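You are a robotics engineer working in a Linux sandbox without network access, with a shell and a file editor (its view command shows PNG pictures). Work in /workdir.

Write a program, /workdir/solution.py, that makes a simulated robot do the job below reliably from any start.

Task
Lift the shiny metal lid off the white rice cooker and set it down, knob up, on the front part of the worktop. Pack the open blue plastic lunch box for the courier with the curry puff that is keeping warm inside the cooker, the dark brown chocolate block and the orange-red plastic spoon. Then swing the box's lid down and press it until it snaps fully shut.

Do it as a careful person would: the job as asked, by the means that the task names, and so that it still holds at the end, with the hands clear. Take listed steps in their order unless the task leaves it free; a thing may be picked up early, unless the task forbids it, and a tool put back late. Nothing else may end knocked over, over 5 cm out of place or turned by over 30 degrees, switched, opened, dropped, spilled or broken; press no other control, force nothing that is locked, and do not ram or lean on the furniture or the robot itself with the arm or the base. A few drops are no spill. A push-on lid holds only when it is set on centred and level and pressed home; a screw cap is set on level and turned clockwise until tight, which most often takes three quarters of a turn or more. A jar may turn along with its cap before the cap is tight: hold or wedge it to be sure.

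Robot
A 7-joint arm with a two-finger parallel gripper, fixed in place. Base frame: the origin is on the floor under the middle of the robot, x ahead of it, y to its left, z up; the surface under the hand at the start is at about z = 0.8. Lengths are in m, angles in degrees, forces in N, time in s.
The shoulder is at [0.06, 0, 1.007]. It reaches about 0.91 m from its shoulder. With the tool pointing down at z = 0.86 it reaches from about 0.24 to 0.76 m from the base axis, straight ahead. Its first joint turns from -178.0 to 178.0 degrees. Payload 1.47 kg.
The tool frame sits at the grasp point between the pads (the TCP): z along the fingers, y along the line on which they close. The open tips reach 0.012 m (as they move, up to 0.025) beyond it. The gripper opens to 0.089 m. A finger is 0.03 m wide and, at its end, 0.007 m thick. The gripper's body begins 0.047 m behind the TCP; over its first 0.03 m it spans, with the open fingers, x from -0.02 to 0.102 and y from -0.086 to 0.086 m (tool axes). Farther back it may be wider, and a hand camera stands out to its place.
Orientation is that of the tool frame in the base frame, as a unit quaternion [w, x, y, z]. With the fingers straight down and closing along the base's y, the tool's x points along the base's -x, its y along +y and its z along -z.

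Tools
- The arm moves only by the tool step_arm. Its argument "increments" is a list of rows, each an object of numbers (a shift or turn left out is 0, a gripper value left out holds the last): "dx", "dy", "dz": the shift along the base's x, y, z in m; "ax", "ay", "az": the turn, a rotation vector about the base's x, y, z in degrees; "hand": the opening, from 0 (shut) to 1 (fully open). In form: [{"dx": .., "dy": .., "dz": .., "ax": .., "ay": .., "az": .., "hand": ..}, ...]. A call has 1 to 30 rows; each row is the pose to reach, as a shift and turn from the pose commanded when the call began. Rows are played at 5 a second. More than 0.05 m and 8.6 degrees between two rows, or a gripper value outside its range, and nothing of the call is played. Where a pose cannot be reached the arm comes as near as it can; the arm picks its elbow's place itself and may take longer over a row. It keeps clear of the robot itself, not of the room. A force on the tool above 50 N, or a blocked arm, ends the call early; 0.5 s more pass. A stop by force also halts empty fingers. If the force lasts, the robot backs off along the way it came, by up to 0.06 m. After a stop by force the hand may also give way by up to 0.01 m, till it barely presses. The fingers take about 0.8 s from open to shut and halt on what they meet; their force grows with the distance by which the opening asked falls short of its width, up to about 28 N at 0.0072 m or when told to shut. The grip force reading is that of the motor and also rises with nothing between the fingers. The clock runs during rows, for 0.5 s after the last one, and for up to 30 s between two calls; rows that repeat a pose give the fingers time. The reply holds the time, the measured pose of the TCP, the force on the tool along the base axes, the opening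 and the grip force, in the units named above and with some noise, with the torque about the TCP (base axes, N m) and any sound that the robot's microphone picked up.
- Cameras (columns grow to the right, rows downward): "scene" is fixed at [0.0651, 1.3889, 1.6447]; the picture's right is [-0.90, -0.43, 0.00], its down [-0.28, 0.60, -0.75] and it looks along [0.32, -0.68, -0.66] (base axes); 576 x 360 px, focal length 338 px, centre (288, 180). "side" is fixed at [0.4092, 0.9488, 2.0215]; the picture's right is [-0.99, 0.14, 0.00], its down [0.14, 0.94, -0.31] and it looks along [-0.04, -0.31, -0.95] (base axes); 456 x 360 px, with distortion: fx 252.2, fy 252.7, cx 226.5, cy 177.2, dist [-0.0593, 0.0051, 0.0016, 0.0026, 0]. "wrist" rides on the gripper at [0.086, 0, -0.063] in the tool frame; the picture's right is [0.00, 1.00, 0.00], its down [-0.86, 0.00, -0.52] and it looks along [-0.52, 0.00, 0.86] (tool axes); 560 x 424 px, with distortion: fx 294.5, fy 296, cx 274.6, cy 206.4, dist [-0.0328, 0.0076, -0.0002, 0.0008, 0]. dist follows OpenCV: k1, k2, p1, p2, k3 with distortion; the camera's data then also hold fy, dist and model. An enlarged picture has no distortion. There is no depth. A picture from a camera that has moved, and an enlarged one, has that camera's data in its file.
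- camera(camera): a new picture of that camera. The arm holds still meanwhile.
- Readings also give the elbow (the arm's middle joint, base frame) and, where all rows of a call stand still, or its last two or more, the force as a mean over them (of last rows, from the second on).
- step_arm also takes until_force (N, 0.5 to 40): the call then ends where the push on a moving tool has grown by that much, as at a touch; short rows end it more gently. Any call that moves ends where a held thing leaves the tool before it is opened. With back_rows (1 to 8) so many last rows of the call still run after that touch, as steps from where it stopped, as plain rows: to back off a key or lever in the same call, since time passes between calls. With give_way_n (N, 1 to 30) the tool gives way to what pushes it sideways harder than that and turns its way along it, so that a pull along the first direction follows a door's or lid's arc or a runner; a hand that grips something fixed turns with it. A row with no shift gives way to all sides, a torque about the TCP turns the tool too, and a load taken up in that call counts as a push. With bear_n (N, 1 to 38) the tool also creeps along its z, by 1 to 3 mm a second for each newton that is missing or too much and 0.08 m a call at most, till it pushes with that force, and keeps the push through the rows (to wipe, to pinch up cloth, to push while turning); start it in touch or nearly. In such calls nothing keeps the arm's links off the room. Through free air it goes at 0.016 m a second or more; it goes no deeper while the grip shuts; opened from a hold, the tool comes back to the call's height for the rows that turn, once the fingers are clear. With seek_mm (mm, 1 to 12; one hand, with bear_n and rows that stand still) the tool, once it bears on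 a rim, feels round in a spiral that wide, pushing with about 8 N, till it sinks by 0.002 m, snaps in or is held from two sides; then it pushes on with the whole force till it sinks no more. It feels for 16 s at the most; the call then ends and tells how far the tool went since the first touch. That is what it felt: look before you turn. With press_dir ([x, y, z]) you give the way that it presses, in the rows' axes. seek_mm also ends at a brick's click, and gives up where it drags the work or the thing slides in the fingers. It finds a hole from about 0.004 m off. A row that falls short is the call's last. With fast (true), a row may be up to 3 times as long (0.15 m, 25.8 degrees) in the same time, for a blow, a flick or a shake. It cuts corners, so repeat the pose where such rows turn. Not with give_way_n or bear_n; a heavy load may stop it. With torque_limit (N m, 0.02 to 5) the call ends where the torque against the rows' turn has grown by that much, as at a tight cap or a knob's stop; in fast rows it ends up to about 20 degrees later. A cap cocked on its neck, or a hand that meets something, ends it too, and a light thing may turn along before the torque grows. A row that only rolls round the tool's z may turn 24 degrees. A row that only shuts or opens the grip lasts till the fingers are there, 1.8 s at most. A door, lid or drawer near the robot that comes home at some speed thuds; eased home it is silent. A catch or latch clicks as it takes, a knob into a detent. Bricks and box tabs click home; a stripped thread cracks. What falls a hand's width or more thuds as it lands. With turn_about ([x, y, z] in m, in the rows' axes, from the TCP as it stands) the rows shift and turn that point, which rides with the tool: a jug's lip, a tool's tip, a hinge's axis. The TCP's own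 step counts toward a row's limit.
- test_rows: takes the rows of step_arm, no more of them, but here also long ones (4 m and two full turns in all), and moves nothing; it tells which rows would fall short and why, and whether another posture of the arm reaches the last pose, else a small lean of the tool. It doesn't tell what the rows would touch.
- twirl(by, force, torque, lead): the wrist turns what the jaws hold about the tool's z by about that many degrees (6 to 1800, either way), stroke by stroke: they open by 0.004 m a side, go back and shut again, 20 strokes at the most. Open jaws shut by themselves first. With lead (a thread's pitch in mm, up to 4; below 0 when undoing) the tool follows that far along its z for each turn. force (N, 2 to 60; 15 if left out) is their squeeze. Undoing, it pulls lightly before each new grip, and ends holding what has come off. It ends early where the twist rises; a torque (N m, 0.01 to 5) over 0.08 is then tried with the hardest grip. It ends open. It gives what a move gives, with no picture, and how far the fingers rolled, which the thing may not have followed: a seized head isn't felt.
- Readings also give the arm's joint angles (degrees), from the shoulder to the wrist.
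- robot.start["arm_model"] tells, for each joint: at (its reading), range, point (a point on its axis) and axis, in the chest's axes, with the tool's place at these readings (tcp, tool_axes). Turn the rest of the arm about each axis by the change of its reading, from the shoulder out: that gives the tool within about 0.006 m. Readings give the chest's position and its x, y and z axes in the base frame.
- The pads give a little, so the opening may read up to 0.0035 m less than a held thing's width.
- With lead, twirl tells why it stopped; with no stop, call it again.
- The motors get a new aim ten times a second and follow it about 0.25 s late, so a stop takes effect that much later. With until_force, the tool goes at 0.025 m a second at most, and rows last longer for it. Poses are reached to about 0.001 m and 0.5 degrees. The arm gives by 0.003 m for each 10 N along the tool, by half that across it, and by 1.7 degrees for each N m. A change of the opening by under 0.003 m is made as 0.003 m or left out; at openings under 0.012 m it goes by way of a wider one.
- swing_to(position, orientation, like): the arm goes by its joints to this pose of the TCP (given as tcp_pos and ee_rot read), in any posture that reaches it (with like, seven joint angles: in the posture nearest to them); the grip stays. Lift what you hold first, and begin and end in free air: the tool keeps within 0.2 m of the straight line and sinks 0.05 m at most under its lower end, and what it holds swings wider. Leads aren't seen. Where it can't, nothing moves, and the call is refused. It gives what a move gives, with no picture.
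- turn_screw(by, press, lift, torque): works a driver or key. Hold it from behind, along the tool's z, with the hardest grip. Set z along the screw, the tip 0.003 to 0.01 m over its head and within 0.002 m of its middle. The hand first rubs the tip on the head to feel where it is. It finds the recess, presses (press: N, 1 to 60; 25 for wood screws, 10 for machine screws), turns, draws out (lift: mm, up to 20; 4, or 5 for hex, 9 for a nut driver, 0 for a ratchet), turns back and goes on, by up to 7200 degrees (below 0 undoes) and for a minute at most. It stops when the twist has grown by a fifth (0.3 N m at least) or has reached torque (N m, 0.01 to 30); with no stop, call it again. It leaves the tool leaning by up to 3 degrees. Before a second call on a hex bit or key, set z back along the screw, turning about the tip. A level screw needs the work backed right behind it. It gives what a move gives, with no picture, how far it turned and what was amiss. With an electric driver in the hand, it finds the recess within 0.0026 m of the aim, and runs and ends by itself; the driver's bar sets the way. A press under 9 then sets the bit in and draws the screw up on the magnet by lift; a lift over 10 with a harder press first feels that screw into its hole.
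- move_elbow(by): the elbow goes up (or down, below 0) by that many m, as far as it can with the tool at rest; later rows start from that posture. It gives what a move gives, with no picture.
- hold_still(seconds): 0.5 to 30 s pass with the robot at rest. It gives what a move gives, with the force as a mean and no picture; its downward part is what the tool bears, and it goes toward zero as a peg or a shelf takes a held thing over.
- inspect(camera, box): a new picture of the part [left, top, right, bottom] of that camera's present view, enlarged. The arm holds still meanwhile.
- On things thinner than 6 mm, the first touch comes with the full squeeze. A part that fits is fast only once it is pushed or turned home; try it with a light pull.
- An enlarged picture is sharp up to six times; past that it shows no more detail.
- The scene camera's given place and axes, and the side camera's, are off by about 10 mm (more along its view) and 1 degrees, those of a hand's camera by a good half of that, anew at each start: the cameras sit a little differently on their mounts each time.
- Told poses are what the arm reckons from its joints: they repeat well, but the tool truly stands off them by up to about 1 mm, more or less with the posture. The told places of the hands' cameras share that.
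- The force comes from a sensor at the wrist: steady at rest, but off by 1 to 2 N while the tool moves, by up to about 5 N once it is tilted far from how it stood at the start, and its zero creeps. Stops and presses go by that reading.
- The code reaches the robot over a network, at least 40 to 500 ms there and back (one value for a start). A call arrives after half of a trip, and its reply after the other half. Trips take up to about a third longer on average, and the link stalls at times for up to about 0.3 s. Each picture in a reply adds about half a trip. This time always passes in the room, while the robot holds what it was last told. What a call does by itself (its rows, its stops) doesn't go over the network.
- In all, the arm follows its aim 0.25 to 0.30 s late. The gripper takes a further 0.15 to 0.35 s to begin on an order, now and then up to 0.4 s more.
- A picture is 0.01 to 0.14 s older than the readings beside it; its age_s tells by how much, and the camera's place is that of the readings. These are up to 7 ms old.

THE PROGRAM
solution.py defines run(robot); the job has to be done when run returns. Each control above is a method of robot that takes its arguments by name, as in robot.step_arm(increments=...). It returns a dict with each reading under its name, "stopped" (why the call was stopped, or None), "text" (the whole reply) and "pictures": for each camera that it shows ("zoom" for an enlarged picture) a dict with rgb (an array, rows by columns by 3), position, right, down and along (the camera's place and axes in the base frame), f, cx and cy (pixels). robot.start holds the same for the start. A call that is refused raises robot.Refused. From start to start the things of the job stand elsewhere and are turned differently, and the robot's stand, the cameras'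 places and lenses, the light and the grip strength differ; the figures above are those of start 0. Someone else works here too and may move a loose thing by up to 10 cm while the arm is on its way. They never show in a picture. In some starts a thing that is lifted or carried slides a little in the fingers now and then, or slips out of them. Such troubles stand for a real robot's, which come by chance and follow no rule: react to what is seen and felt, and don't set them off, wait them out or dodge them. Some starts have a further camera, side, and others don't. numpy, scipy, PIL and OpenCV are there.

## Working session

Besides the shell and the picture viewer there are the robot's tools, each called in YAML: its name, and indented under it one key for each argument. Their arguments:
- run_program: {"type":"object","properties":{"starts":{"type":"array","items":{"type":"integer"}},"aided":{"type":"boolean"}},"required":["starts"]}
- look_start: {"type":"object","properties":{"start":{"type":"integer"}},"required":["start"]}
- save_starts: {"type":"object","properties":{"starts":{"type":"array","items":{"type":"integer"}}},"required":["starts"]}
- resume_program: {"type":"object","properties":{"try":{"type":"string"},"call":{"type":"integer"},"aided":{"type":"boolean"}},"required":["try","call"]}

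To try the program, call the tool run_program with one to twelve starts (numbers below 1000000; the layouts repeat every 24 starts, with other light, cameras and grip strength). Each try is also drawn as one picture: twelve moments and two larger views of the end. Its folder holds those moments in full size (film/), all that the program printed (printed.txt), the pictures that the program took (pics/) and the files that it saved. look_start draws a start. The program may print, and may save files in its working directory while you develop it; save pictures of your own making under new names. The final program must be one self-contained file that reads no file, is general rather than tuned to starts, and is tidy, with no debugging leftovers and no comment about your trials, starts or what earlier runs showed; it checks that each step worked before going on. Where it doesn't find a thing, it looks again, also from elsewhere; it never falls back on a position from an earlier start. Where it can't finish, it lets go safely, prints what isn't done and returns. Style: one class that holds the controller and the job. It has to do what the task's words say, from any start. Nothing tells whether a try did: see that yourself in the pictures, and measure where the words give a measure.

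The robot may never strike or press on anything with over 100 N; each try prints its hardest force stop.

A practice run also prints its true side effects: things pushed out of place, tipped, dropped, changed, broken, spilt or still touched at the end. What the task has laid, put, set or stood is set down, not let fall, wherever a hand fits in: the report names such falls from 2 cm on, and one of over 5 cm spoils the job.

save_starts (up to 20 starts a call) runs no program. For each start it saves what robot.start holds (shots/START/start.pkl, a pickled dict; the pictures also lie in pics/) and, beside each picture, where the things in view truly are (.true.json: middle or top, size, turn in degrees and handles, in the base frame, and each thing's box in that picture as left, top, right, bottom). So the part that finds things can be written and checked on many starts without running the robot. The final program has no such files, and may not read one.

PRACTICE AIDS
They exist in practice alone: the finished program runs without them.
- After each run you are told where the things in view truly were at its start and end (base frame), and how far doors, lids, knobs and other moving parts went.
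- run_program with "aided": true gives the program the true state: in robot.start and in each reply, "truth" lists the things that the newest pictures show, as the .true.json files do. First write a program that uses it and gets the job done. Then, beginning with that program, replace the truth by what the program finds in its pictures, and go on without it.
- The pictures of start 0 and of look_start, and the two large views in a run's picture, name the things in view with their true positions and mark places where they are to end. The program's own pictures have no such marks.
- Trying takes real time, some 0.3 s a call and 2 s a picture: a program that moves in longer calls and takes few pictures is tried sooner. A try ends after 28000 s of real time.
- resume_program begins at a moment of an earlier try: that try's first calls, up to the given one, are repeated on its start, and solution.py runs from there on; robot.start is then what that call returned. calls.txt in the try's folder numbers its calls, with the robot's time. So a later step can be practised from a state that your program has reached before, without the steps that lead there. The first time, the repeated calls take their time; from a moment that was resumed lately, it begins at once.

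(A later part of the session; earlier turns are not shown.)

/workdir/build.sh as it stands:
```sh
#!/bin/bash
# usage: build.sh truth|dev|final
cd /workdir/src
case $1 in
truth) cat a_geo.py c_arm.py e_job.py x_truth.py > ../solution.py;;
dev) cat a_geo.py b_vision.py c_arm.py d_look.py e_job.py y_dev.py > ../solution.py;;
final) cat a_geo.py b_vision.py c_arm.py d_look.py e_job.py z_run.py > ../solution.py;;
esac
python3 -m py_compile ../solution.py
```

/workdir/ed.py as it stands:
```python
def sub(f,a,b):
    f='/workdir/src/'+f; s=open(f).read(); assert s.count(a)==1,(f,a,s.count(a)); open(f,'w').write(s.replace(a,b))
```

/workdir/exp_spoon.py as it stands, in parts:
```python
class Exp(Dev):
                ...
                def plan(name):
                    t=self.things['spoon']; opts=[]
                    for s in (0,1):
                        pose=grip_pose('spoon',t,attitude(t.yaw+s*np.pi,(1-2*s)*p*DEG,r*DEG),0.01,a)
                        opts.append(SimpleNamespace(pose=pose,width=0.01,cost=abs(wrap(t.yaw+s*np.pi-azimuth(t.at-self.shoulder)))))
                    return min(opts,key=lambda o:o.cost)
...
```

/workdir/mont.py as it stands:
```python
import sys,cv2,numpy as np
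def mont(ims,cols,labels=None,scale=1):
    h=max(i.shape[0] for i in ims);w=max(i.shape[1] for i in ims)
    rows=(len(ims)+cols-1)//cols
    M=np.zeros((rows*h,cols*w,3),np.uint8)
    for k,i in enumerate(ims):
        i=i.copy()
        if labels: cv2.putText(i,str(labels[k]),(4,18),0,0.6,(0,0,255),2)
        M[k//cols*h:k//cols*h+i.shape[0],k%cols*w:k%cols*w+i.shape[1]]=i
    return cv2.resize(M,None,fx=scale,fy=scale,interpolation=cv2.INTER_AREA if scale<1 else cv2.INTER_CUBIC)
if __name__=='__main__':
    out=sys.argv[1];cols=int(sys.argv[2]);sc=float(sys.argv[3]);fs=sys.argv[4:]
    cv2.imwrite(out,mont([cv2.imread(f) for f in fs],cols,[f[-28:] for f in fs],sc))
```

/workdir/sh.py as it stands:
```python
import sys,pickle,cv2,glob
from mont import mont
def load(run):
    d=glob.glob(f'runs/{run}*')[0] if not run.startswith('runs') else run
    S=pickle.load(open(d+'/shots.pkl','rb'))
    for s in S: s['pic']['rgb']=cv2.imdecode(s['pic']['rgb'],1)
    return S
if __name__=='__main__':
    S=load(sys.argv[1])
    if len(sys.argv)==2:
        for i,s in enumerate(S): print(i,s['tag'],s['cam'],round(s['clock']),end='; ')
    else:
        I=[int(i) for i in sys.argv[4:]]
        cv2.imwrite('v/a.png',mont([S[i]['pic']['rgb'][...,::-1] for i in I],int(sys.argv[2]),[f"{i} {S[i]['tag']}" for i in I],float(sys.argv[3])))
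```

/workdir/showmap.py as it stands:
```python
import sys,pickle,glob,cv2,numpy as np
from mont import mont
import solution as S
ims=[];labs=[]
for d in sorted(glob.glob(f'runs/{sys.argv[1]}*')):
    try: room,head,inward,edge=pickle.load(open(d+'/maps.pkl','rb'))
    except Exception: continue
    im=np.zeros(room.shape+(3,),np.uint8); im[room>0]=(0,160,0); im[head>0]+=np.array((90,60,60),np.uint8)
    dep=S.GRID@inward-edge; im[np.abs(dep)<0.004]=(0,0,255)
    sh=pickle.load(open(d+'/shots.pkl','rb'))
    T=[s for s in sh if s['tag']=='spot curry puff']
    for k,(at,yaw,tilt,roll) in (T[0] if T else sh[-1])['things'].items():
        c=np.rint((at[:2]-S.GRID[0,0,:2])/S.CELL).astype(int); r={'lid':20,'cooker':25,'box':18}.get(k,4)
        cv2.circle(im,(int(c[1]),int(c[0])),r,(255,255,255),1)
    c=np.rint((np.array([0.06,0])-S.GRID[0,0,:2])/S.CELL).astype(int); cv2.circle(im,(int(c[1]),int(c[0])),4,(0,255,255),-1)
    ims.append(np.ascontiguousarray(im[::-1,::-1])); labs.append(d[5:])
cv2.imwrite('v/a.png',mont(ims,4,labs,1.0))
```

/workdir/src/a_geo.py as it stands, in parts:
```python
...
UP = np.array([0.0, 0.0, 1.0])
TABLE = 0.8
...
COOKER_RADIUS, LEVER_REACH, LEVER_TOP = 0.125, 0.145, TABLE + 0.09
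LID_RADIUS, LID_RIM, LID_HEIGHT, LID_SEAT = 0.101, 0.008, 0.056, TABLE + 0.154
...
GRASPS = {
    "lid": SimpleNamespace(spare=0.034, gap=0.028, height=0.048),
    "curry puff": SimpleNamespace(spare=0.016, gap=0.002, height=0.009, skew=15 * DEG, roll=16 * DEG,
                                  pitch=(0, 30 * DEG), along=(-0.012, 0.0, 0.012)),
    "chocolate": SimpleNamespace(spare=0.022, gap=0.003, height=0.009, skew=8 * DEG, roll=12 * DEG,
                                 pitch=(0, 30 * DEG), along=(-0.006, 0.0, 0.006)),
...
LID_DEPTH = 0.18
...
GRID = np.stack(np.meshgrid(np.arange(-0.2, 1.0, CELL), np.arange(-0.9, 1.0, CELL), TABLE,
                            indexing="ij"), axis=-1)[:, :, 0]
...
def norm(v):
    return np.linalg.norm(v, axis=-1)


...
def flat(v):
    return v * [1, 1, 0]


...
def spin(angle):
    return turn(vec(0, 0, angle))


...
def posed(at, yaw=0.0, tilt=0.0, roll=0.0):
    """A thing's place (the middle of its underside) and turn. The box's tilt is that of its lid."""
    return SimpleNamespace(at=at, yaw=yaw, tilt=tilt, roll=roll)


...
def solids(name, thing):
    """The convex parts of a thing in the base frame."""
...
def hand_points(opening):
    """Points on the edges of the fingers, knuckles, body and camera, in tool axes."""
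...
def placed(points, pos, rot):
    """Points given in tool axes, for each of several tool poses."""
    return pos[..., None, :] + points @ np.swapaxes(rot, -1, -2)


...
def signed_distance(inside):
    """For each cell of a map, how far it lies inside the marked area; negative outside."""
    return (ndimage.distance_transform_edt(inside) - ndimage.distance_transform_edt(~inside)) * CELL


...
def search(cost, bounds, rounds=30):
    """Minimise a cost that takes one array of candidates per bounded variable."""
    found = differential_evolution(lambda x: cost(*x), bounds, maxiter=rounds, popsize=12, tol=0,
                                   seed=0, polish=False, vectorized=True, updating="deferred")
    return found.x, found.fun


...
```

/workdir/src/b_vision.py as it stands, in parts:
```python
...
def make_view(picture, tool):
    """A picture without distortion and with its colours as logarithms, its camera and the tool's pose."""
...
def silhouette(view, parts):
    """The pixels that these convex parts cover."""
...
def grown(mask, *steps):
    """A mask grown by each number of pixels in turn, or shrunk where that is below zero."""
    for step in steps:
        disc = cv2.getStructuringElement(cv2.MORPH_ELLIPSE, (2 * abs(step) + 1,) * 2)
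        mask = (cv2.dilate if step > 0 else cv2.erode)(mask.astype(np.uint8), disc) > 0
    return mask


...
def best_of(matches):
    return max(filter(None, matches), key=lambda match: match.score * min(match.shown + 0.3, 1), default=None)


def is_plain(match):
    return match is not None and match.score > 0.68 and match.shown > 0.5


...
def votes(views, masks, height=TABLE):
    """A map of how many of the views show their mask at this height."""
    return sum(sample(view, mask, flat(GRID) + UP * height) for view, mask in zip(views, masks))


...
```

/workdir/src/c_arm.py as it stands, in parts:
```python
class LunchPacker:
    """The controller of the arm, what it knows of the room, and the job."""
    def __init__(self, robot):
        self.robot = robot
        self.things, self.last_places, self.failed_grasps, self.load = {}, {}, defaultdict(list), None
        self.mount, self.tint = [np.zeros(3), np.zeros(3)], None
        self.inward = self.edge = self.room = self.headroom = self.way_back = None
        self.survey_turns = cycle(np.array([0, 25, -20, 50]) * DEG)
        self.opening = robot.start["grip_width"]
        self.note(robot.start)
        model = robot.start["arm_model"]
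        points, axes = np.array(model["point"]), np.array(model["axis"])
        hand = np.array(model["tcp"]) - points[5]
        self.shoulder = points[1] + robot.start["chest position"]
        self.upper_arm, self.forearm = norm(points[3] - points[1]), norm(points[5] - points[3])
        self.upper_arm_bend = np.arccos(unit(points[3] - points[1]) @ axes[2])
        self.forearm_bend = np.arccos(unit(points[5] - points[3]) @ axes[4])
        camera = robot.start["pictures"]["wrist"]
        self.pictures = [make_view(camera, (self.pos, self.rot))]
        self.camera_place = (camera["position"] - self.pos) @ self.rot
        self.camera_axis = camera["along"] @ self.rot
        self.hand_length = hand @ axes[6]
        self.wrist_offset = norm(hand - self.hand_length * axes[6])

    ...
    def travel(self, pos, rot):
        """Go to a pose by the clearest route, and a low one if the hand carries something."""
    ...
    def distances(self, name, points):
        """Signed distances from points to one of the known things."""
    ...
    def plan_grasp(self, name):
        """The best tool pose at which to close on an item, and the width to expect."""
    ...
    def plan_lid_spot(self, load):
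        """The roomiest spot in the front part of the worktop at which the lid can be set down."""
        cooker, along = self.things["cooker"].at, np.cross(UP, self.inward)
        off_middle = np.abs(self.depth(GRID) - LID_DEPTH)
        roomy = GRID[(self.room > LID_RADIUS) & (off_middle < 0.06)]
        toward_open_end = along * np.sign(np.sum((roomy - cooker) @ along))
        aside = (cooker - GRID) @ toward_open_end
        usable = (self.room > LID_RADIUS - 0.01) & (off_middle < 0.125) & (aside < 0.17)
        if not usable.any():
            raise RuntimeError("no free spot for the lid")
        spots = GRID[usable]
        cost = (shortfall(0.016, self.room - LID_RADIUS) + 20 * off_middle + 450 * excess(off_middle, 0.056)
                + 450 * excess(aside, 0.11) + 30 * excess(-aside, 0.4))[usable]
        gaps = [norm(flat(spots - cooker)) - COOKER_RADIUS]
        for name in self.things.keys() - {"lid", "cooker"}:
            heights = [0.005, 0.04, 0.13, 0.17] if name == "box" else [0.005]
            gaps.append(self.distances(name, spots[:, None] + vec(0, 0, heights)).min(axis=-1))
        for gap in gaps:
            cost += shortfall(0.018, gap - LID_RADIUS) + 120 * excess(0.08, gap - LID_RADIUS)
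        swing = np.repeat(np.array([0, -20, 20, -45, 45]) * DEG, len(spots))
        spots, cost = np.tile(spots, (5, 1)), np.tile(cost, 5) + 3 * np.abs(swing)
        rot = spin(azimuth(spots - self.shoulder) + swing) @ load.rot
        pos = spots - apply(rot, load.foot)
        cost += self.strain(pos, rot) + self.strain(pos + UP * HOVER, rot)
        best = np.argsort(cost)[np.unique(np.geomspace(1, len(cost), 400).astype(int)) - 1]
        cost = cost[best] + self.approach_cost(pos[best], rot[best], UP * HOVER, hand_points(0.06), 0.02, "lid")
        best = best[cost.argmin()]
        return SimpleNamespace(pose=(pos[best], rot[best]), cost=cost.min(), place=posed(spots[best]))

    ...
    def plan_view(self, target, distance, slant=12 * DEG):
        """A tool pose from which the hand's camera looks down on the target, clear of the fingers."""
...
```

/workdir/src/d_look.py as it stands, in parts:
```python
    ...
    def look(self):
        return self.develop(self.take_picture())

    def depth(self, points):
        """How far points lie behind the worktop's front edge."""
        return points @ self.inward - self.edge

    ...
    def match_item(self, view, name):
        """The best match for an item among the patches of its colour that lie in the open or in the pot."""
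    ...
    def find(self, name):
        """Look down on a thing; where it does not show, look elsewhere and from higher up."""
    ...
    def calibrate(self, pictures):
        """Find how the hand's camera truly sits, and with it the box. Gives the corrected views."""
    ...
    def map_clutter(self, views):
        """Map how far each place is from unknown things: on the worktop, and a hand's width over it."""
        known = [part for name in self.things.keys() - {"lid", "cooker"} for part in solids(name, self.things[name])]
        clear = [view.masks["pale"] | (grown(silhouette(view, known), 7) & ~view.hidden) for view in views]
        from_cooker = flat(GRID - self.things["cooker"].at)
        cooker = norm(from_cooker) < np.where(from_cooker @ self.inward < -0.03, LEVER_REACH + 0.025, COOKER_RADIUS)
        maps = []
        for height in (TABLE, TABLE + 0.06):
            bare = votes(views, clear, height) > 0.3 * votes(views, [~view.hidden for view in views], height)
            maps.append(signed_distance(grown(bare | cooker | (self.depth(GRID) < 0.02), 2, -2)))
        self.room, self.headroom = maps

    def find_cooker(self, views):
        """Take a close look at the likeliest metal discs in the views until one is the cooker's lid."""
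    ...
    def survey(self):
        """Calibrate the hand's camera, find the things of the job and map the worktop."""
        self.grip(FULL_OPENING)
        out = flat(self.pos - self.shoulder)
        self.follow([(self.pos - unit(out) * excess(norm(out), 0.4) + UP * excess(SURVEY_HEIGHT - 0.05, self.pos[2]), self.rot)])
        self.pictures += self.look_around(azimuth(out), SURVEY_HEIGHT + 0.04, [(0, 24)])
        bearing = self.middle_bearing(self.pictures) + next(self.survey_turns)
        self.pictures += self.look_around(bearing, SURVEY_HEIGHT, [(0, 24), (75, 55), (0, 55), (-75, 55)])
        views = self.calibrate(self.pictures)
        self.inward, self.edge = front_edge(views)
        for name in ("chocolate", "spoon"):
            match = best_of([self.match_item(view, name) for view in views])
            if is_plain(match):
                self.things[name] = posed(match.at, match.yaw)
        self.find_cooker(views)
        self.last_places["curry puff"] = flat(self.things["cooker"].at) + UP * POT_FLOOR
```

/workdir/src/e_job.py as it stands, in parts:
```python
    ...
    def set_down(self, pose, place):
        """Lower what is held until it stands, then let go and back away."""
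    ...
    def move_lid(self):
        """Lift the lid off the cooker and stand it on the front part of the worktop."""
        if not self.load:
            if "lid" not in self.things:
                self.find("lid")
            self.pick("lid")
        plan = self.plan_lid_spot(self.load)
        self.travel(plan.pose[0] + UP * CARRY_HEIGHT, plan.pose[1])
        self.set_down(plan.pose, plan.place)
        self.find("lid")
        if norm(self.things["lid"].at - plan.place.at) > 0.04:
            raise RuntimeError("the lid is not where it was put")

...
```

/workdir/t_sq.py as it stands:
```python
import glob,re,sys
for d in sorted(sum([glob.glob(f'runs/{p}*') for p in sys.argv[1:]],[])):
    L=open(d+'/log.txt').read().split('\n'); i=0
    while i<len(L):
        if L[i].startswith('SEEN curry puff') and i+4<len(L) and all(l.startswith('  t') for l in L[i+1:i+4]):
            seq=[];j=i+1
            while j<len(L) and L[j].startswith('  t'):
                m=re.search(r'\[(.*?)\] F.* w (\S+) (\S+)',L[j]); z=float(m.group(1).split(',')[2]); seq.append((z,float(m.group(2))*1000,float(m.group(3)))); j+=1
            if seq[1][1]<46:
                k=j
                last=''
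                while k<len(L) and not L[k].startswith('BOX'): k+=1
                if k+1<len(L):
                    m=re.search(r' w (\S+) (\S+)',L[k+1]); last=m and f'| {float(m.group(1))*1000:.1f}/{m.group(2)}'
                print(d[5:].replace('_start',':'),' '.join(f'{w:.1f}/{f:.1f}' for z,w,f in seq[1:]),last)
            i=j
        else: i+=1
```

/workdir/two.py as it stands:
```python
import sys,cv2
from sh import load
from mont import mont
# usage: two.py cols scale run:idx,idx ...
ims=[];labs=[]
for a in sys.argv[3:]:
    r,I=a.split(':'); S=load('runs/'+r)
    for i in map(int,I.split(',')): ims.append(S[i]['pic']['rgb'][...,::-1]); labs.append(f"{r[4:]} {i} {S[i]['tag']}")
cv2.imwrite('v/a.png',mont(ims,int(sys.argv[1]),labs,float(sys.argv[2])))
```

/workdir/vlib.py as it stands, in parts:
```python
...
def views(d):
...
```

View /workdir/runs/026_start113/film.png

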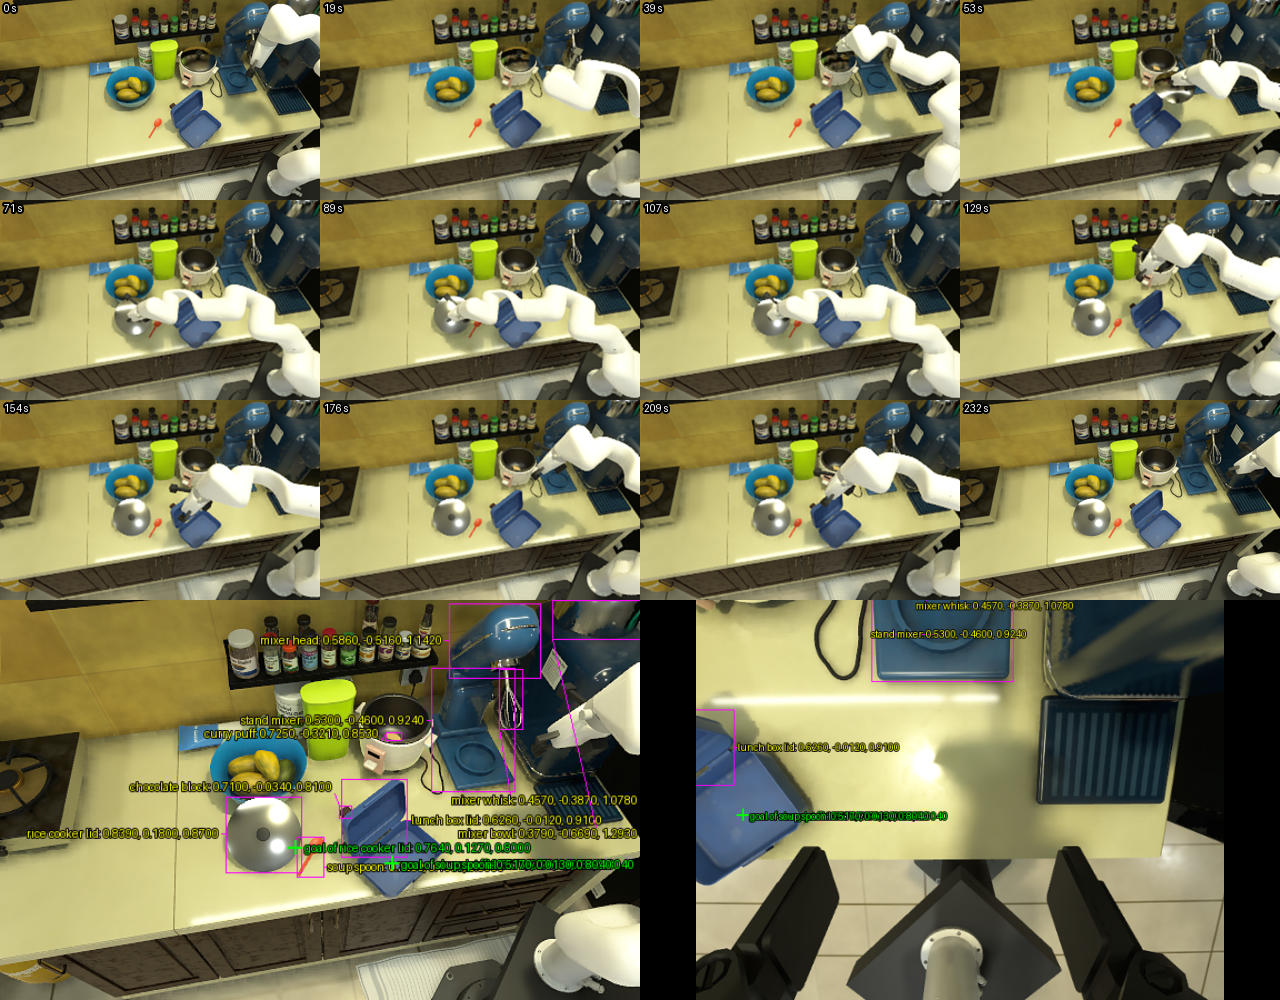

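```bash
cd /workdir && python3 showmap.py 026 && cp v/a.png v/b.png && python3 two.py 4 0.68 026_start113:0,1,2,3,4,5,6,7
```

```text
(no output)
```

View /workdir/v/a.png

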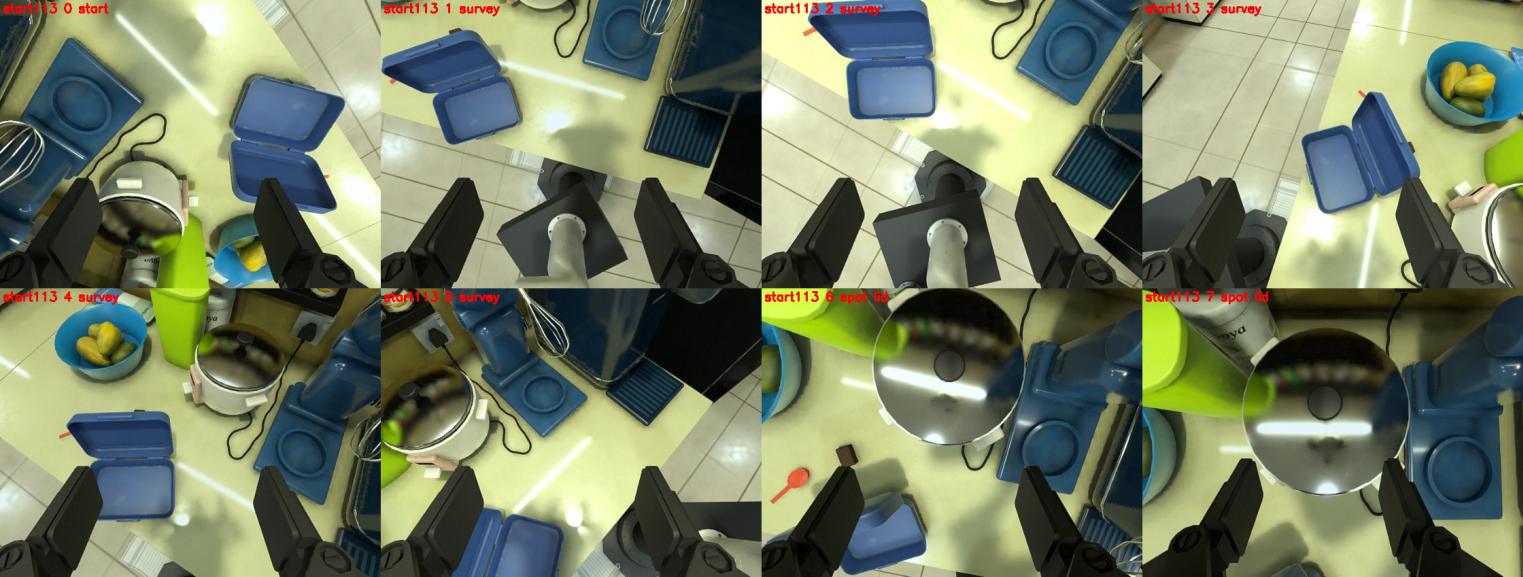

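View /workdir/v/b.png

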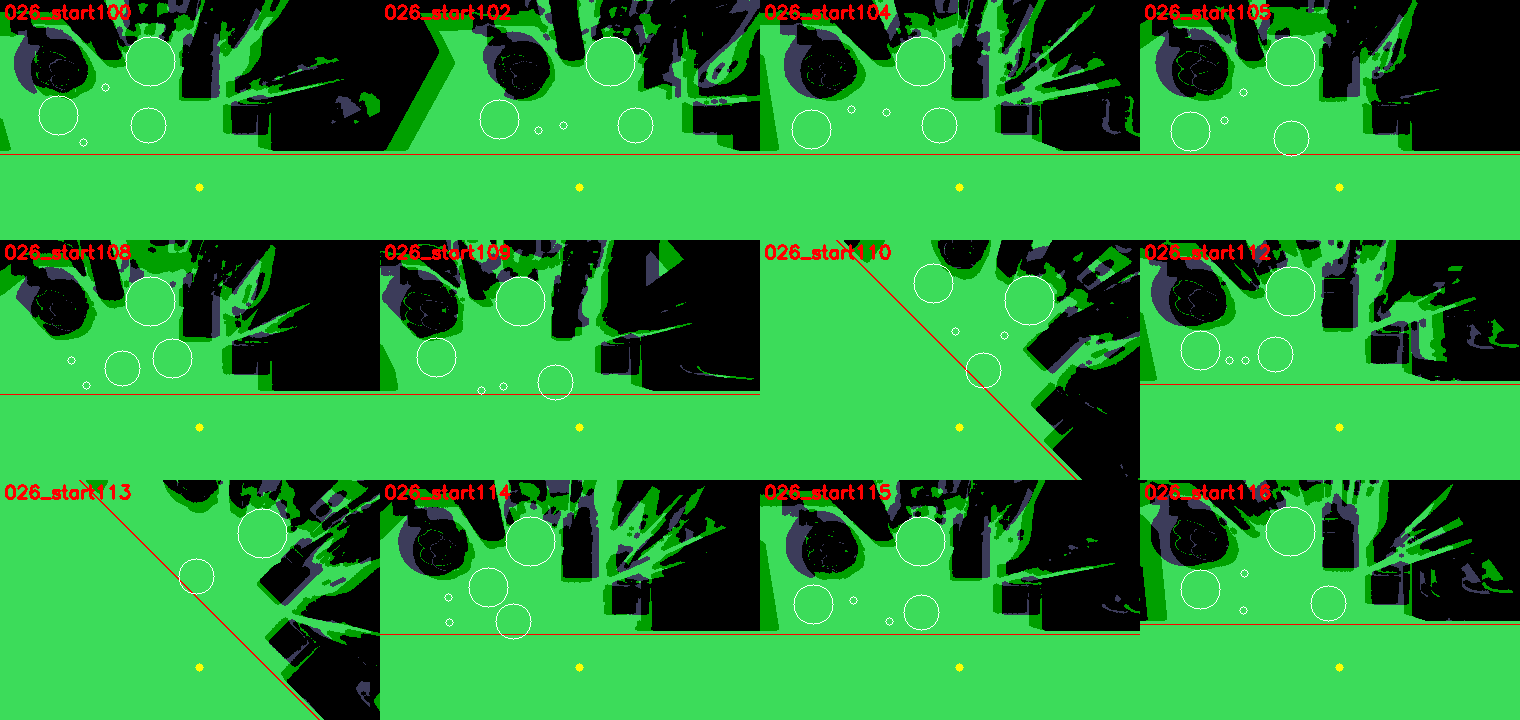

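```bash
cd /workdir && grep -E " (9[0-9]|10[0-9])\.[0-9] s" runs/026_start105/calls.txt; cat > solution.py <<'EOF'
def run(robot):
    for w in (0.042, 0.0389, 0.0358):
        row = {"hand": w / 0.089}
        r = robot.step_arm(increments=[row, row]); a = (r["grip_width"], r["grasp_force"])
        r = robot.hold_still(seconds=2); print(w, a, r["grip_width"], r["grasp_force"])
    r = robot.step_arm(increments=[{"dz": 0.01}, {"dz": 0.02}, {"dz": 0.02}]); print(r["grip_width"], r["grasp_force"])
    r = robot.hold_still(seconds=20); print(r["grip_width"], r["grasp_force"])
    r = robot.step_arm(increments=[{"dz": -0.01}, {"dz": -0.02}, {"dz": -0.02}])
    for w in (0.05, 0.042):
        row = {"hand": w / 0.089}
        r = robot.step_arm(increments=[row, row]); print(w, r["grip_width"], r["grasp_force"])
    row = {"hand": 0.6}
    robot.step_arm(increments=[row, row])
EOF
```

```text
42 90.1 s step_arm
43 90.3 s camera
44 93.6 s step_arm
45 93.8 s camera
46 97.5 s step_arm
47 99.1 s step_arm
48 100.3 s hold_still
49 101.4 s step_arm
50 103.7 s step_arm
51 104.9 s hold_still
52 106.4 s step_arm
```

resume_program:
  try: "026_start105"
  call: 46

```text
start 105: the program ran to its end; ended at 139 s after 12 calls; force stops 0; side effects: curry puff broken; picture: runs/027_start105/film.png
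truly, at the start (base frame, m): rice cooker lid middle [0.69, 0.245, 0.982], turned -135.0 degrees; worktop top [0.4, 0.58, 0.8], turned 180.0 degrees; lunch box top [0.306, 0.241, 0.804], turned 87.0 degrees; chocolate block middle [0.538, 0.481, 0.81], turned 0.0 degrees; soup spoon middle [0.397, 0.575, 0.803], turned -43.0 degrees; lunch box lid middle [0.194, 0.246, 0.91], turned to 105.0 degrees (shut 0.0, open 105.0); lunch box middle [0.306, 0.241, 0.821], turned 87.0 degrees
truly, at the end (base frame, m): rice cooker lid middle [0.339, 0.745, 0.828], turned -66.0 degrees; worktop top [0.4, 0.58, 0.8], turned 180.0 degrees; curry puff middle [0.691, 0.236, 0.853], turned 176.0 degrees; lunch box top [0.306, 0.241, 0.804], turned 87.0 degrees; chocolate block middle [0.538, 0.481, 0.81], turned 0.0 degrees; soup spoon middle [0.397, 0.575, 0.803], turned -43.0 degrees; lunch box lid middle [0.194, 0.246, 0.91], turned to 105.0 degrees (shut 0.0, open 105.0); rice cooker pot middle [0.69, 0.245, 0.899], turned -135.0 degrees; rice cooker middle [0.687, 0.248, 0.875], turned -135.0 degrees; rice cooker cord middle [0.686, 0.129, 0.812]; cook lever middle [0.598, 0.337, 0.871], turned to -0.0 degrees (shut 0.0, open 16.0); green canister middle [0.735, 0.44, 0.92], turned 180.0 degrees; soy powder tub middle [0.86, 0.4, 0.889], turned -120.0 degrees; stand mixer middle [0.65, 0.0, 0.924], turned -90.0 degrees; garlic powder jar middle [0.83, 0.203, 1.097], turned -117.0 degrees; canister lid middle [0.735, 0.44, 1.045], turned 180.0 degrees
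truly, parts that move: lunch box lid turns from 0 (shut) to 105 (open) degrees: 105 at the start, 105 to 105 on the way, 105 at the end; mixer whisk turns from 0 (shut) to 360 (open) degrees: -0 at the start, -0 to -0 on the way, -0 at the end; water temperature dial turns from 0 (shut) to 240 (open) degrees: 0 at the start, 0 to 0 on the way, 0 at the end; cook lever turns from 0 (shut) to 16 (open) degrees: -0 at the start, -0 to -0 on the way, -0 at the end; mixer head turns from 0 (shut) to 52 (open) degrees: 52 at the start, 52 to 52 on the way, 52 at the end; pot cupboard left door turns from 0 (shut) to 92 (open) degrees: 0 at the start, 0 to 0 on the way, 0 at the end
0.042 (0.0436, 3.4) 0.0436 3.1
0.0389 (0.0412, 8.6) 0.0412 7.9
0.0358 (0.0389, 8.8) 0.0383 8.2
0.038 7.1
0.038 6.7
0.05 0.05 0.1
0.042 0.0419 0.0
```

```bash
cd /workdir && python3 t_sq.py 026 | cut -c1-200; sed -i 's/(0.042, 0.0389, 0.0358)/(0.042, 0.0372)/' solution.py
```

```text
026:100 45.6/0.1 42.6/0.0 39.5/4.2 39.5/4.4 42.9/0.0 39.1/6.7 39.1/6.4 39.1/6.3 | 38.0/5.6
026:102 42.4/1.1 42.4/1.7 41.1/6.6 41.1/6.6 41.1/5.9 | 41.1/6.2
026:104 42.3/1.4 42.3/1.1 41.1/5.8 41.1/5.8 41.1/5.9 | 41.1/5.5
026:105 43.6/3.0 43.6/2.9 46.8/0.0 42.5/6.0 42.5/6.4 42.5/6.2 | 40.3/6.3
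026:105 41.9/0.5 41.9/0.6 40.3/6.5 40.3/6.4 40.3/6.6 | 40.3/6.3
026:108 44.1/4.6 44.1/4.0 46.4/0.0 43.5/6.2 43.5/6.0 42.8/4.9 | 41.2/1.8
026:109 42.6/1.6 42.6/1.0 41.0/5.7 41.0/6.0 41.0/5.0 | 41.0/6.2
026:110 42.8/1.5 42.8/2.3 41.1/5.9 41.1/5.7 41.1/5.5 | 41.1/5.9
026:112 42.4/0.8 42.4/0.4 40.8/7.4 40.8/7.7 40.8/7.3 | 40.8/7.3
026:114 42.5/1.5 42.5/1.2 41.3/5.6 41.3/5.5 41.3/6.0 | 41.3/5.6
026:115 42.3/1.3 42.3/0.8 40.9/4.7 40.9/5.4 40.9/5.6 | 40.9/4.8
026:116 42.5/0.9 42.5/1.3 41.0/5.7 41.0/5.3 41.0/5.2 | 40.2/4.2
```

resume_program:
  try: "026_start105"
  call: 46

```text
start 105: the program ran to its end; ended at 135 s after 10 calls; force stops 0; side effects: curry puff broken; picture: runs/028_start105/film.png
truly, at the start (base frame, m): rice cooker lid middle [0.69, 0.245, 0.982], turned -135.0 degrees; worktop top [0.4, 0.58, 0.8], turned 180.0 degrees; lunch box top [0.306, 0.241, 0.804], turned 87.0 degrees; chocolate block middle [0.538, 0.481, 0.81], turned 0.0 degrees; soup spoon middle [0.397, 0.575, 0.803], turned -43.0 degrees; lunch box lid middle [0.194, 0.246, 0.91], turned to 105.0 degrees (shut 0.0, open 105.0); lunch box middle [0.306, 0.241, 0.821], turned 87.0 degrees
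truly, at the end (base frame, m): rice cooker lid middle [0.339, 0.745, 0.828], turned -66.0 degrees; worktop top [0.4, 0.58, 0.8], turned 180.0 degrees; curry puff middle [0.691, 0.236, 0.853], turned 176.0 degrees; lunch box top [0.306, 0.241, 0.804], turned 87.0 degrees; chocolate block middle [0.538, 0.481, 0.81], turned 0.0 degrees; soup spoon middle [0.397, 0.575, 0.803], turned -43.0 degrees; lunch box lid middle [0.194, 0.246, 0.91], turned to 105.0 degrees (shut 0.0, open 105.0); rice cooker pot middle [0.69, 0.245, 0.899], turned -135.0 degrees; rice cooker middle [0.687, 0.248, 0.875], turned -135.0 degrees; rice cooker cord middle [0.686, 0.129, 0.812]; cook lever middle [0.598, 0.337, 0.871], turned to -0.0 degrees (shut 0.0, open 16.0); green canister middle [0.735, 0.44, 0.92], turned 180.0 degrees; soy powder tub middle [0.86, 0.4, 0.889], turned -120.0 degrees; stand mixer middle [0.65, 0.0, 0.924], turned -90.0 degrees; garlic powder jar middle [0.83, 0.203, 1.097], turned -117.0 degrees; canister lid middle [0.735, 0.44, 1.045], turned 180.0 degrees
truly, parts that move: lunch box lid turns from 0 (shut) to 105 (open) degrees: 105 at the start, 105 to 105 on the way, 105 at the end; cook lever turns from 0 (shut) to 16 (open) degrees: -0 at the start, -0 to -0 on the way, -0 at the end
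0.042 (0.0436, 3.4) 0.0436 3.1
0.0372 (0.0392, 6.4) 0.0392 6.2
0.0389 5.0
0.0389 4.5
0.05 0.05 0.0
0.042 0.0419 0.0
```

```bash
cd /workdir; ./build.sh dev; cat > t_wedge.py <<'EOF'
import glob,re,sys,pickle,numpy as np, solution as S
R=[]
for d in sorted(sum([glob.glob(f'runs/{p}*') for p in sys.argv[1:]],[])):
    L=open(d+'/log.txt').read().split('\n'); sh=pickle.load(open(d+'/shots.pkl','rb'))
    for i in range(len(L)-5):
        if L[i].startswith('SEEN curry puff') and all(l.startswith('  t') for l in L[i+1:i+5]):
            s=sh[int(L[i-1].split()[1])]; yaw=float(L[i].split(']')[1].split()[0])*S.DEG
            m=re.search(r' w (\S+) (\S+)',L[i+3]); w,f=float(m.group(1))*1000,float(m.group(2))
            if w>46: continue
            A=S.spin(yaw).T@s['rot']; y=A[:,1]*np.sign(A[1,1])
            j=i
            while j<len(L) and not L[j].startswith(('BOX','RECOVER')): j+=1
            m=re.search(r' w (\S+) (\S+)',L[j+1])
            R.append((np.degrees(np.arcsin(y[2])),np.degrees(np.arctan2(-y[0],y[1])),np.degrees(np.arcsin(A[2,0])),w,f,d[5:].replace('_start',':'),m.group(2) if L[j].startswith('BOX') else 'LOST'))
for r in sorted(R): print('roll %5.1f skew %5.1f pitch %5.1f  w %.1f f %.1f %s end %s'%r)
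EOF
python3 t_wedge.py 021 022 024 025 026
```

```text
roll -11.6 skew  -9.4 pitch  15.4  w 43.1 f 2.7 025:107 end 4.9
roll -11.3 skew  -8.1 pitch  13.6  w 42.4 f 3.5 024:23 end 6.7
roll -11.2 skew   1.3 pitch  12.4  w 43.3 f 1.3 024:7 end 5.5
roll -10.5 skew  -7.8 pitch   5.9  w 42.8 f 2.4 022:6 end LOST
roll -10.2 skew -12.7 pitch  10.4  w 43.7 f 4.2 024:22 end 6.0
roll  -9.5 skew   5.1 pitch  18.3  w 42.9 f 2.0 024:16 end 5.7
roll  -0.3 skew  -0.1 pitch   0.2  w 41.9 f 0.2 022:6 end 6.4
roll   0.6 skew   0.7 pitch   5.7  w 41.9 f 0.6 026:105 end 6.3
roll   2.5 skew   1.6 pitch  15.9  w 42.3 f 0.5 025:106 end 6.5
roll   3.1 skew  -3.7 pitch  14.1  w 42.3 f 1.1 022:9 end 5.6
roll   3.3 skew   0.8 pitch  17.6  w 42.3 f 0.9 024:17 end 5.2
roll   3.6 skew  -1.0 pitch  15.6  w 42.4 f 0.4 026:112 end 7.3
roll   3.6 skew  -1.4 pitch  16.0  w 42.4 f 1.2 024:10 end 6.2
roll   3.8 skew  -1.7 pitch  16.1  w 42.4 f 0.9 022:7 end 5.7
roll   3.8 skew  -1.0 pitch  13.3  w 42.4 f 1.1 021:3 end 6.3
roll   3.8 skew  -1.7 pitch  13.1  w 42.6 f 1.3 025:118 end 5.0
roll   3.9 skew  -0.6 pitch  13.1  w 42.2 f 1.8 024:19 end 5.9
roll   3.9 skew  -1.3 pitch  13.3  w 42.3 f 0.8 026:115 end 4.8
roll   4.0 skew  -0.6 pitch  13.0  w 42.3 f 1.1 026:104 end 5.5
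roll   4.1 skew  -1.6 pitch  13.7  w 42.2 f 1.2 024:21 end 6.5
roll   4.1 skew  -0.3 pitch  16.3  w 42.4 f 1.4 025:103 end 6.5
roll   4.1 skew  -0.3 pitch  13.8  w 42.8 f 1.3 022:8 end 6.4
roll   4.2 skew   0.1 pitch  15.8  w 42.4 f 1.4 025:101 end 7.4
roll   4.2 skew  -3.7 pitch   7.8  w 42.9 f 1.7 022:12 end 5.9
roll   4.2 skew  -7.5 pitch  12.9  w 43.7 f 3.0 025:96 end 5.7
roll   4.3 skew  -6.3 pitch  12.9  w 43.2 f 2.7 024:18 end 7.1
roll   4.3 skew  -0.4 pitch  16.1  w 42.4 f 0.9 024:14 end 6.9
roll   4.3 skew   1.9 pitch  15.5  w 42.5 f 2.4 022:5 end 4.4
roll   4.3 skew  -6.8 pitch  13.1  w 42.9 f 1.4 025:111 end 6.0
roll   4.3 skew  -0.4 pitch  13.0  w 42.4 f 1.3 022:11 end 5.4
roll   4.4 skew  -5.3 pitch  13.2  w 44.1 f 4.0 026:108 end 1.8
roll   4.4 skew  -1.0 pitch  16.6  w 42.5 f 1.3 026:116 end 4.2
roll   4.4 skew  -0.7 pitch  13.2  w 42.4 f 1.5 022:13 end 6.3
roll   4.4 skew  -7.7 pitch  13.4  w 44.0 f 4.4 021:2 end LOST
roll   4.4 skew  -2.7 pitch   7.4  w 42.6 f 0.0 026:100 end 5.6
roll   4.4 skew  -4.7 pitch  13.0  w 42.8 f 1.4 025:98 end 5.6
roll   4.5 skew  -6.5 pitch  13.1  w 43.6 f 2.9 026:105 end LOST
roll   4.5 skew  -0.2 pitch  13.2  w 42.8 f 1.7 025:97 end 5.7
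roll   4.5 skew  -2.0 pitch   7.4  w 42.6 f 1.7 025:100 end LOST
roll   4.5 skew  -2.3 pitch  13.3  w 42.5 f 1.2 026:114 end 5.6
roll   4.5 skew  -1.9 pitch  13.3  w 42.4 f 1.1 022:4 end 6.5
roll   4.5 skew   1.6 pitch  15.4  w 42.8 f 2.3 026:110 end 5.9
roll   4.6 skew   0.4 pitch  16.6  w 42.4 f 0.9 022:10 end 5.1
roll   4.6 skew  -2.0 pitch  13.5  w 42.6 f 1.0 026:109 end 6.2
roll   4.6 skew  -2.2 pitch  13.0  w 42.5 f 1.6 025:99 end 4.6
roll   4.7 skew  -0.4 pitch  16.1  w 42.5 f 1.1 024:20 end 5.3
roll   4.8 skew  -0.0 pitch  13.7  w 42.4 f 0.8 022:3 end 6.0
roll   4.8 skew  -5.5 pitch  13.2  w 43.5 f 3.1 022:0 end 5.5
roll   4.8 skew  -1.3 pitch  12.9  w 42.4 f 1.7 026:102 end 6.2
roll   4.9 skew  -1.8 pitch  13.0  w 42.5 f 0.9 021:1 end 6.7
```

```bash
cd /workdir && cat fake.py | head -40; python3 - <<'EOF'
import pickle
s=pickle.load(open('shots/0/start.pkl','rb')); print(s.keys())
EOF
```

```text
# kinematic stand-in to shake out planner bugs offline
import sys,pickle,json,glob,numpy as np,os
exec(open('solution.py').read())
from lay import truth as TT
class Fake:
    Refused=KeyError
    def __init__(s,n):
        s.start=pickle.load(open(f'shots/{n}/start.pkl','rb')); s.T=list(TT(n).values()); s.start['truth']=s.T
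        s.r=dict(s.start)
    def camera(s,camera): return dict(pictures=s.start['pictures'],truth=s.T)
for n in map(int,sys.argv[1:]):
    f=Fake(n); d=Dev(f); d.log=open('/dev/null','w') if len(sys.argv)>2 else sys.stdout
    d.update(true_things(f.T)); d.truth_maps(f.T)
    if 'cooker' not in d.things: d.things['cooker']=SimpleNamespace(at=d.things['lid'].at,yaw=0.)
    d.things['curry puff']=SimpleNamespace(at=vec(*d.things['lid'].at[:2],POT_FLOOR),yaw=azimuth(d.inward))
    for name in ['lid']+list(SIZES)*(not os.getenv('LID')):
        p=d.plan_knob_grasp() if name=='lid' else d.plan_grasp(name); d.load=as_load(name,d.things.pop(name),p.pose,p.width)
        if name=='lid': q=d.plan_lid_spot(d.load); d.costs.append(str(np.round((q.place.at-TT(n)['worktop_top']['top'])@spin(azimuth(d.inward))+[.4,.63,0],2)[:2])+str(round(np.degrees(np.arccos(-p.pose[1][2,2])))))
        else: q=d.plan_packing(name)
        d.say('   place',np.round(into(d.things['box'],q.place.at),3),round(wrap(q.place.yaw-d.things['box'].yaw)/DEG),np.round(q.place.at,3))
        d.things[name]=q.place; d.load=None
    d.plan_swing(); d.plan_press(); d.plan_view(d.things['box'].at,.33)
    print(n,' '.join(d.costs),round(time.process_time()-d.t0))
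dict_keys(['stopped', 'text', 'clock', 'tcp_pos', 'ee_rot', 'force', 'ft_torque', 'grip_width', 'grasp_force', 'joint angles', 'elbow', 'chest position', 'chest axes', 'pictures', 'arm_model'])
```

```bash
cd /workdir && python3 - <<'EOF'
from ed import sub
sub('d_look.py','''        """Map how far each place is from unknown things: on the worktop, and a hand's width over it."""
        known = [part for name in self.things.keys() - {"lid", "cooker"} for part in solids(name, self.things[name])]
        clear = [view.masks["pale"] | (grown(silhouette(view, known), 7) & ~view.hidden) for view in views]
        from_cooker = flat(GRID - self.things["cooker"].at)
        cooker = norm(from_cooker) < np.where(from_cooker @ self.inward < -0.03, LEVER_REACH + 0.025, COOKER_RADIUS)
        maps = []
        for height in (TABLE, TABLE + 0.06):
            bare = votes(views, clear, height) > 0.3 * votes(views, [~view.hidden for view in views], height)
            maps.append(signed_distance(grown(bare | cooker | (self.depth(GRID) < 0.02), 2, -2)))
        self.room, self.headroom = maps
''','''        """Map how far each place is from unknown things: a hand's width over the worktop, and up to there."""
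        known = [part for name in self.things.keys() - {"lid", "cooker"} for part in solids(name, self.things[name])]
        covered = [grown(silhouette(view, known), 7) & ~view.hidden for view in views]
        cluttered = [~(view.masks["pale"] | view.hidden | cover) for view, cover in zip(views, covered)]
        from_cooker = flat(GRID - self.things["cooker"].at)
        cooker = norm(from_cooker) < np.where(from_cooker @ self.inward < -0.03, LEVER_REACH + 0.025, COOKER_RADIUS)
        maps = []
        for height in (TABLE, TABLE + 0.07):
            bare = ((votes(views, [view.masks["pale"] for view in views], height) > 0.6)
                    | ((votes(views, covered, height) > 0.5) & (votes(views, cluttered, height) < 0.5)))
            maps.append(signed_distance(grown(bare | cooker | (self.depth(GRID) < 0.02), 2, -2)))
        self.room, self.headroom = np.minimum(*maps), maps[1]
        along = np.cross(UP, self.inward)
        roomy = (self.room > 0.08) & (np.abs(self.depth(GRID) - LID_DEPTH) < 0.06)
        self.open_end = along * np.sign(np.sum(from_cooker[roomy] @ along))
''')
sub('d_look.py','''        for name in ("chocolate", "spoon"):
            match = best_of([self.match_item(view, name) for view in views])
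            if is_plain(match):
                self.things[name] = posed(match.at, match.yaw)
        self.find_cooker(views)
''','''        self.find_cooker(views)
        beside_box = self.things["box"].at + self.open_end * 0.3
        self.travel(*self.plan_view(beside_box + self.inward * (LID_DEPTH - self.depth(beside_box)), 0.45).pose)
        views.append(self.look())
        for name in ("chocolate", "spoon"):
            match = best_of([self.match_item(view, name) for view in views])
            if is_plain(match):
                self.things[name] = posed(match.at, match.yaw)
            else:
                self.find(name)
        self.map_clutter(views)
''')
sub('c_arm.py','''        cooker, along = self.things["cooker"].at, np.cross(UP, self.inward)
        off_middle = np.abs(self.depth(GRID) - LID_DEPTH)
        roomy = GRID[(self.room > LID_RADIUS) & (off_middle < 0.06)]
        toward_open_end = along * np.sign(np.sum((roomy - cooker) @ along))
        aside = (cooker - GRID) @ toward_open_end
''','''        cooker = self.things["cooker"].at
        off_middle, aside = np.abs(self.depth(GRID) - LID_DEPTH), (cooker - GRID) @ self.open_end
''')
sub('c_arm.py','self.inward = self.edge = self.room','self.inward = self.edge = self.open_end = self.room')
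sub('e_job.py','''        self.set_down(plan.pose, plan.place)
        self.find("lid")''','''        self.room = np.minimum(self.room, norm(GRID - plan.place.at) + 0.05)  # Any further try goes elsewhere.
        self.set_down(plan.pose, plan.place)
        self.find("lid")''')
EOF
./build.sh dev
cat > off.py <<'EOF'
# offline packer from a saved run
import pickle,numpy as np,cv2,solution as S
START=pickle.load(open('shots/0/start.pkl','rb'))
class R: start=START; Refused=KeyError
def load(d):
    sh=pickle.load(open(d+'/shots.pkl','rb'))
    for s in sh: s['pic']['rgb']=cv2.imdecode(s['pic']['rgb'],1)
    return sh
def view(s): return S.make_view(s['pic'],(s['pos'],s['rot']))
def things(s): return {k:S.posed(*v) for k,v in s['things'].items()}
def packer(d,calibrate=True):
    sh=load(d); l=S.LunchPacker(R); l.sh=sh
    l.room,l.headroom,l.inward,l.edge=pickle.load(open(d+'/maps.pkl','rb'))[:4]
    if calibrate: l.views=l.calibrate([view(s) for s in sh if s['tag'] in('start','survey')])
    return l
def kitchen(l,p):
    c=l.things['cooker'].at; d=p-c
    return np.array([0.69+d@l.inward,0.295+d@np.cross(S.UP,l.inward)])
EOF
cat > t_skew.py <<'EOF'
import glob,sys,numpy as np,solution as S,off
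for d in sys.argv[1:]:
    l=off.packer('runs/'+d,False)
    P=[i for i,s in enumerate(l.sh) if s['tag']=='spot curry puff' and s['width']<0.07 and s['things'].get('curry puff',[[0,0,0]])[0][2]>0.84]
    l.things=off.things(l.sh[P[-1]]); out=[]
    for sk in (15,5,3):
        S.GRASPS['curry puff'].skew=sk*S.DEG
        p=l.plan_grasp('curry puff'); pos,rot=p.pose
        pts=S.hand_points(0.058); way=np.stack([pos-rot[:,2]*k for k in np.linspace(0,0.11,12)])
        clear=l.distances('cooker',S.placed(pts,way,np.broadcast_to(rot,(12,3,3)))).min()
        A=S.spin(l.things['curry puff'].yaw).T@rot; y=A[:,1]*np.sign(A[1,1])
        out.append('[%d: cost %.0f clear %.1f roll %.0f skew %.1f]'%(sk,p.cost,clear*1000,np.degrees(np.arcsin(y[2])),np.degrees(np.arctan2(-y[0],y[1]))))
    print(d,*out)
EOF
python3 t_skew.py 025_start107 024_start23 024_start7 022_start6 024_start22 024_start16 025_start96 026_start108 026_start105 021_start2 026_start114
```

```text
025_start107 [15: cost 46 clear 5.0 roll -12 skew -3.3] [5: cost 45 clear 5.1 roll -12 skew -0.6] [3: cost 45 clear 4.8 roll -12 skew -0.1]
024_start23 [15: cost 35 clear 3.8 roll -12 skew 2.5] [5: cost 35 clear 3.9 roll -12 skew -1.5] [3: cost 36 clear 3.5 roll -11 skew -0.7]
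024_start7 [15: cost 23 clear 5.9 roll -11 skew 2.1] [5: cost 24 clear 5.9 roll -11 skew 0.1] [3: cost 24 clear 5.9 roll -11 skew 0.2]
022_start6 [15: cost 23 clear 5.4 roll -11 skew -0.6] [5: cost 23 clear 5.4 roll -11 skew -0.2] [3: cost 23 clear 5.4 roll -11 skew -0.1]
024_start22 [15: cost 39 clear 4.9 roll -13 skew -10.3] [5: cost 41 clear 2.9 roll -11 skew 0.6] [3: cost 41 clear 5.3 roll -13 skew 0.2]
024_start16 [15: cost 26 clear 5.6 roll -10 skew -1.8] [5: cost 27 clear 5.3 roll -10 skew -0.6] [3: cost 27 clear 5.9 roll -10 skew -0.3]
025_start96 [15: cost 18 clear 7.8 roll 4 skew -6.6] [5: cost 20 clear 6.8 roll 5 skew -1.5] [3: cost 21 clear 6.5 roll 5 skew -0.6]
026_start108 [15: cost 15 clear 7.8 roll 4 skew -6.6] [5: cost 16 clear 7.4 roll 5 skew 0.1] [3: cost 16 clear 7.4 roll 5 skew 0.1]
026_start105 [15: cost 16 clear 7.0 roll 5 skew -0.4] [5: cost 17 clear 6.6 roll 5 skew 0.1] [3: cost 16 clear 6.9 roll 5 skew -0.4]
021_start2 [15: cost 18 clear 7.4 roll 4 skew -4.4] [5: cost 20 clear 6.5 roll 5 skew -0.7] [3: cost 21 clear 6.5 roll 5 skew -0.2]
026_start114 [15: cost 13 clear 6.8 roll 5 skew 1.2] [5: cost 11 clear 7.7 roll 4 skew -0.5] [3: cost 12 clear 7.6 roll 4 skew -0.2]
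```

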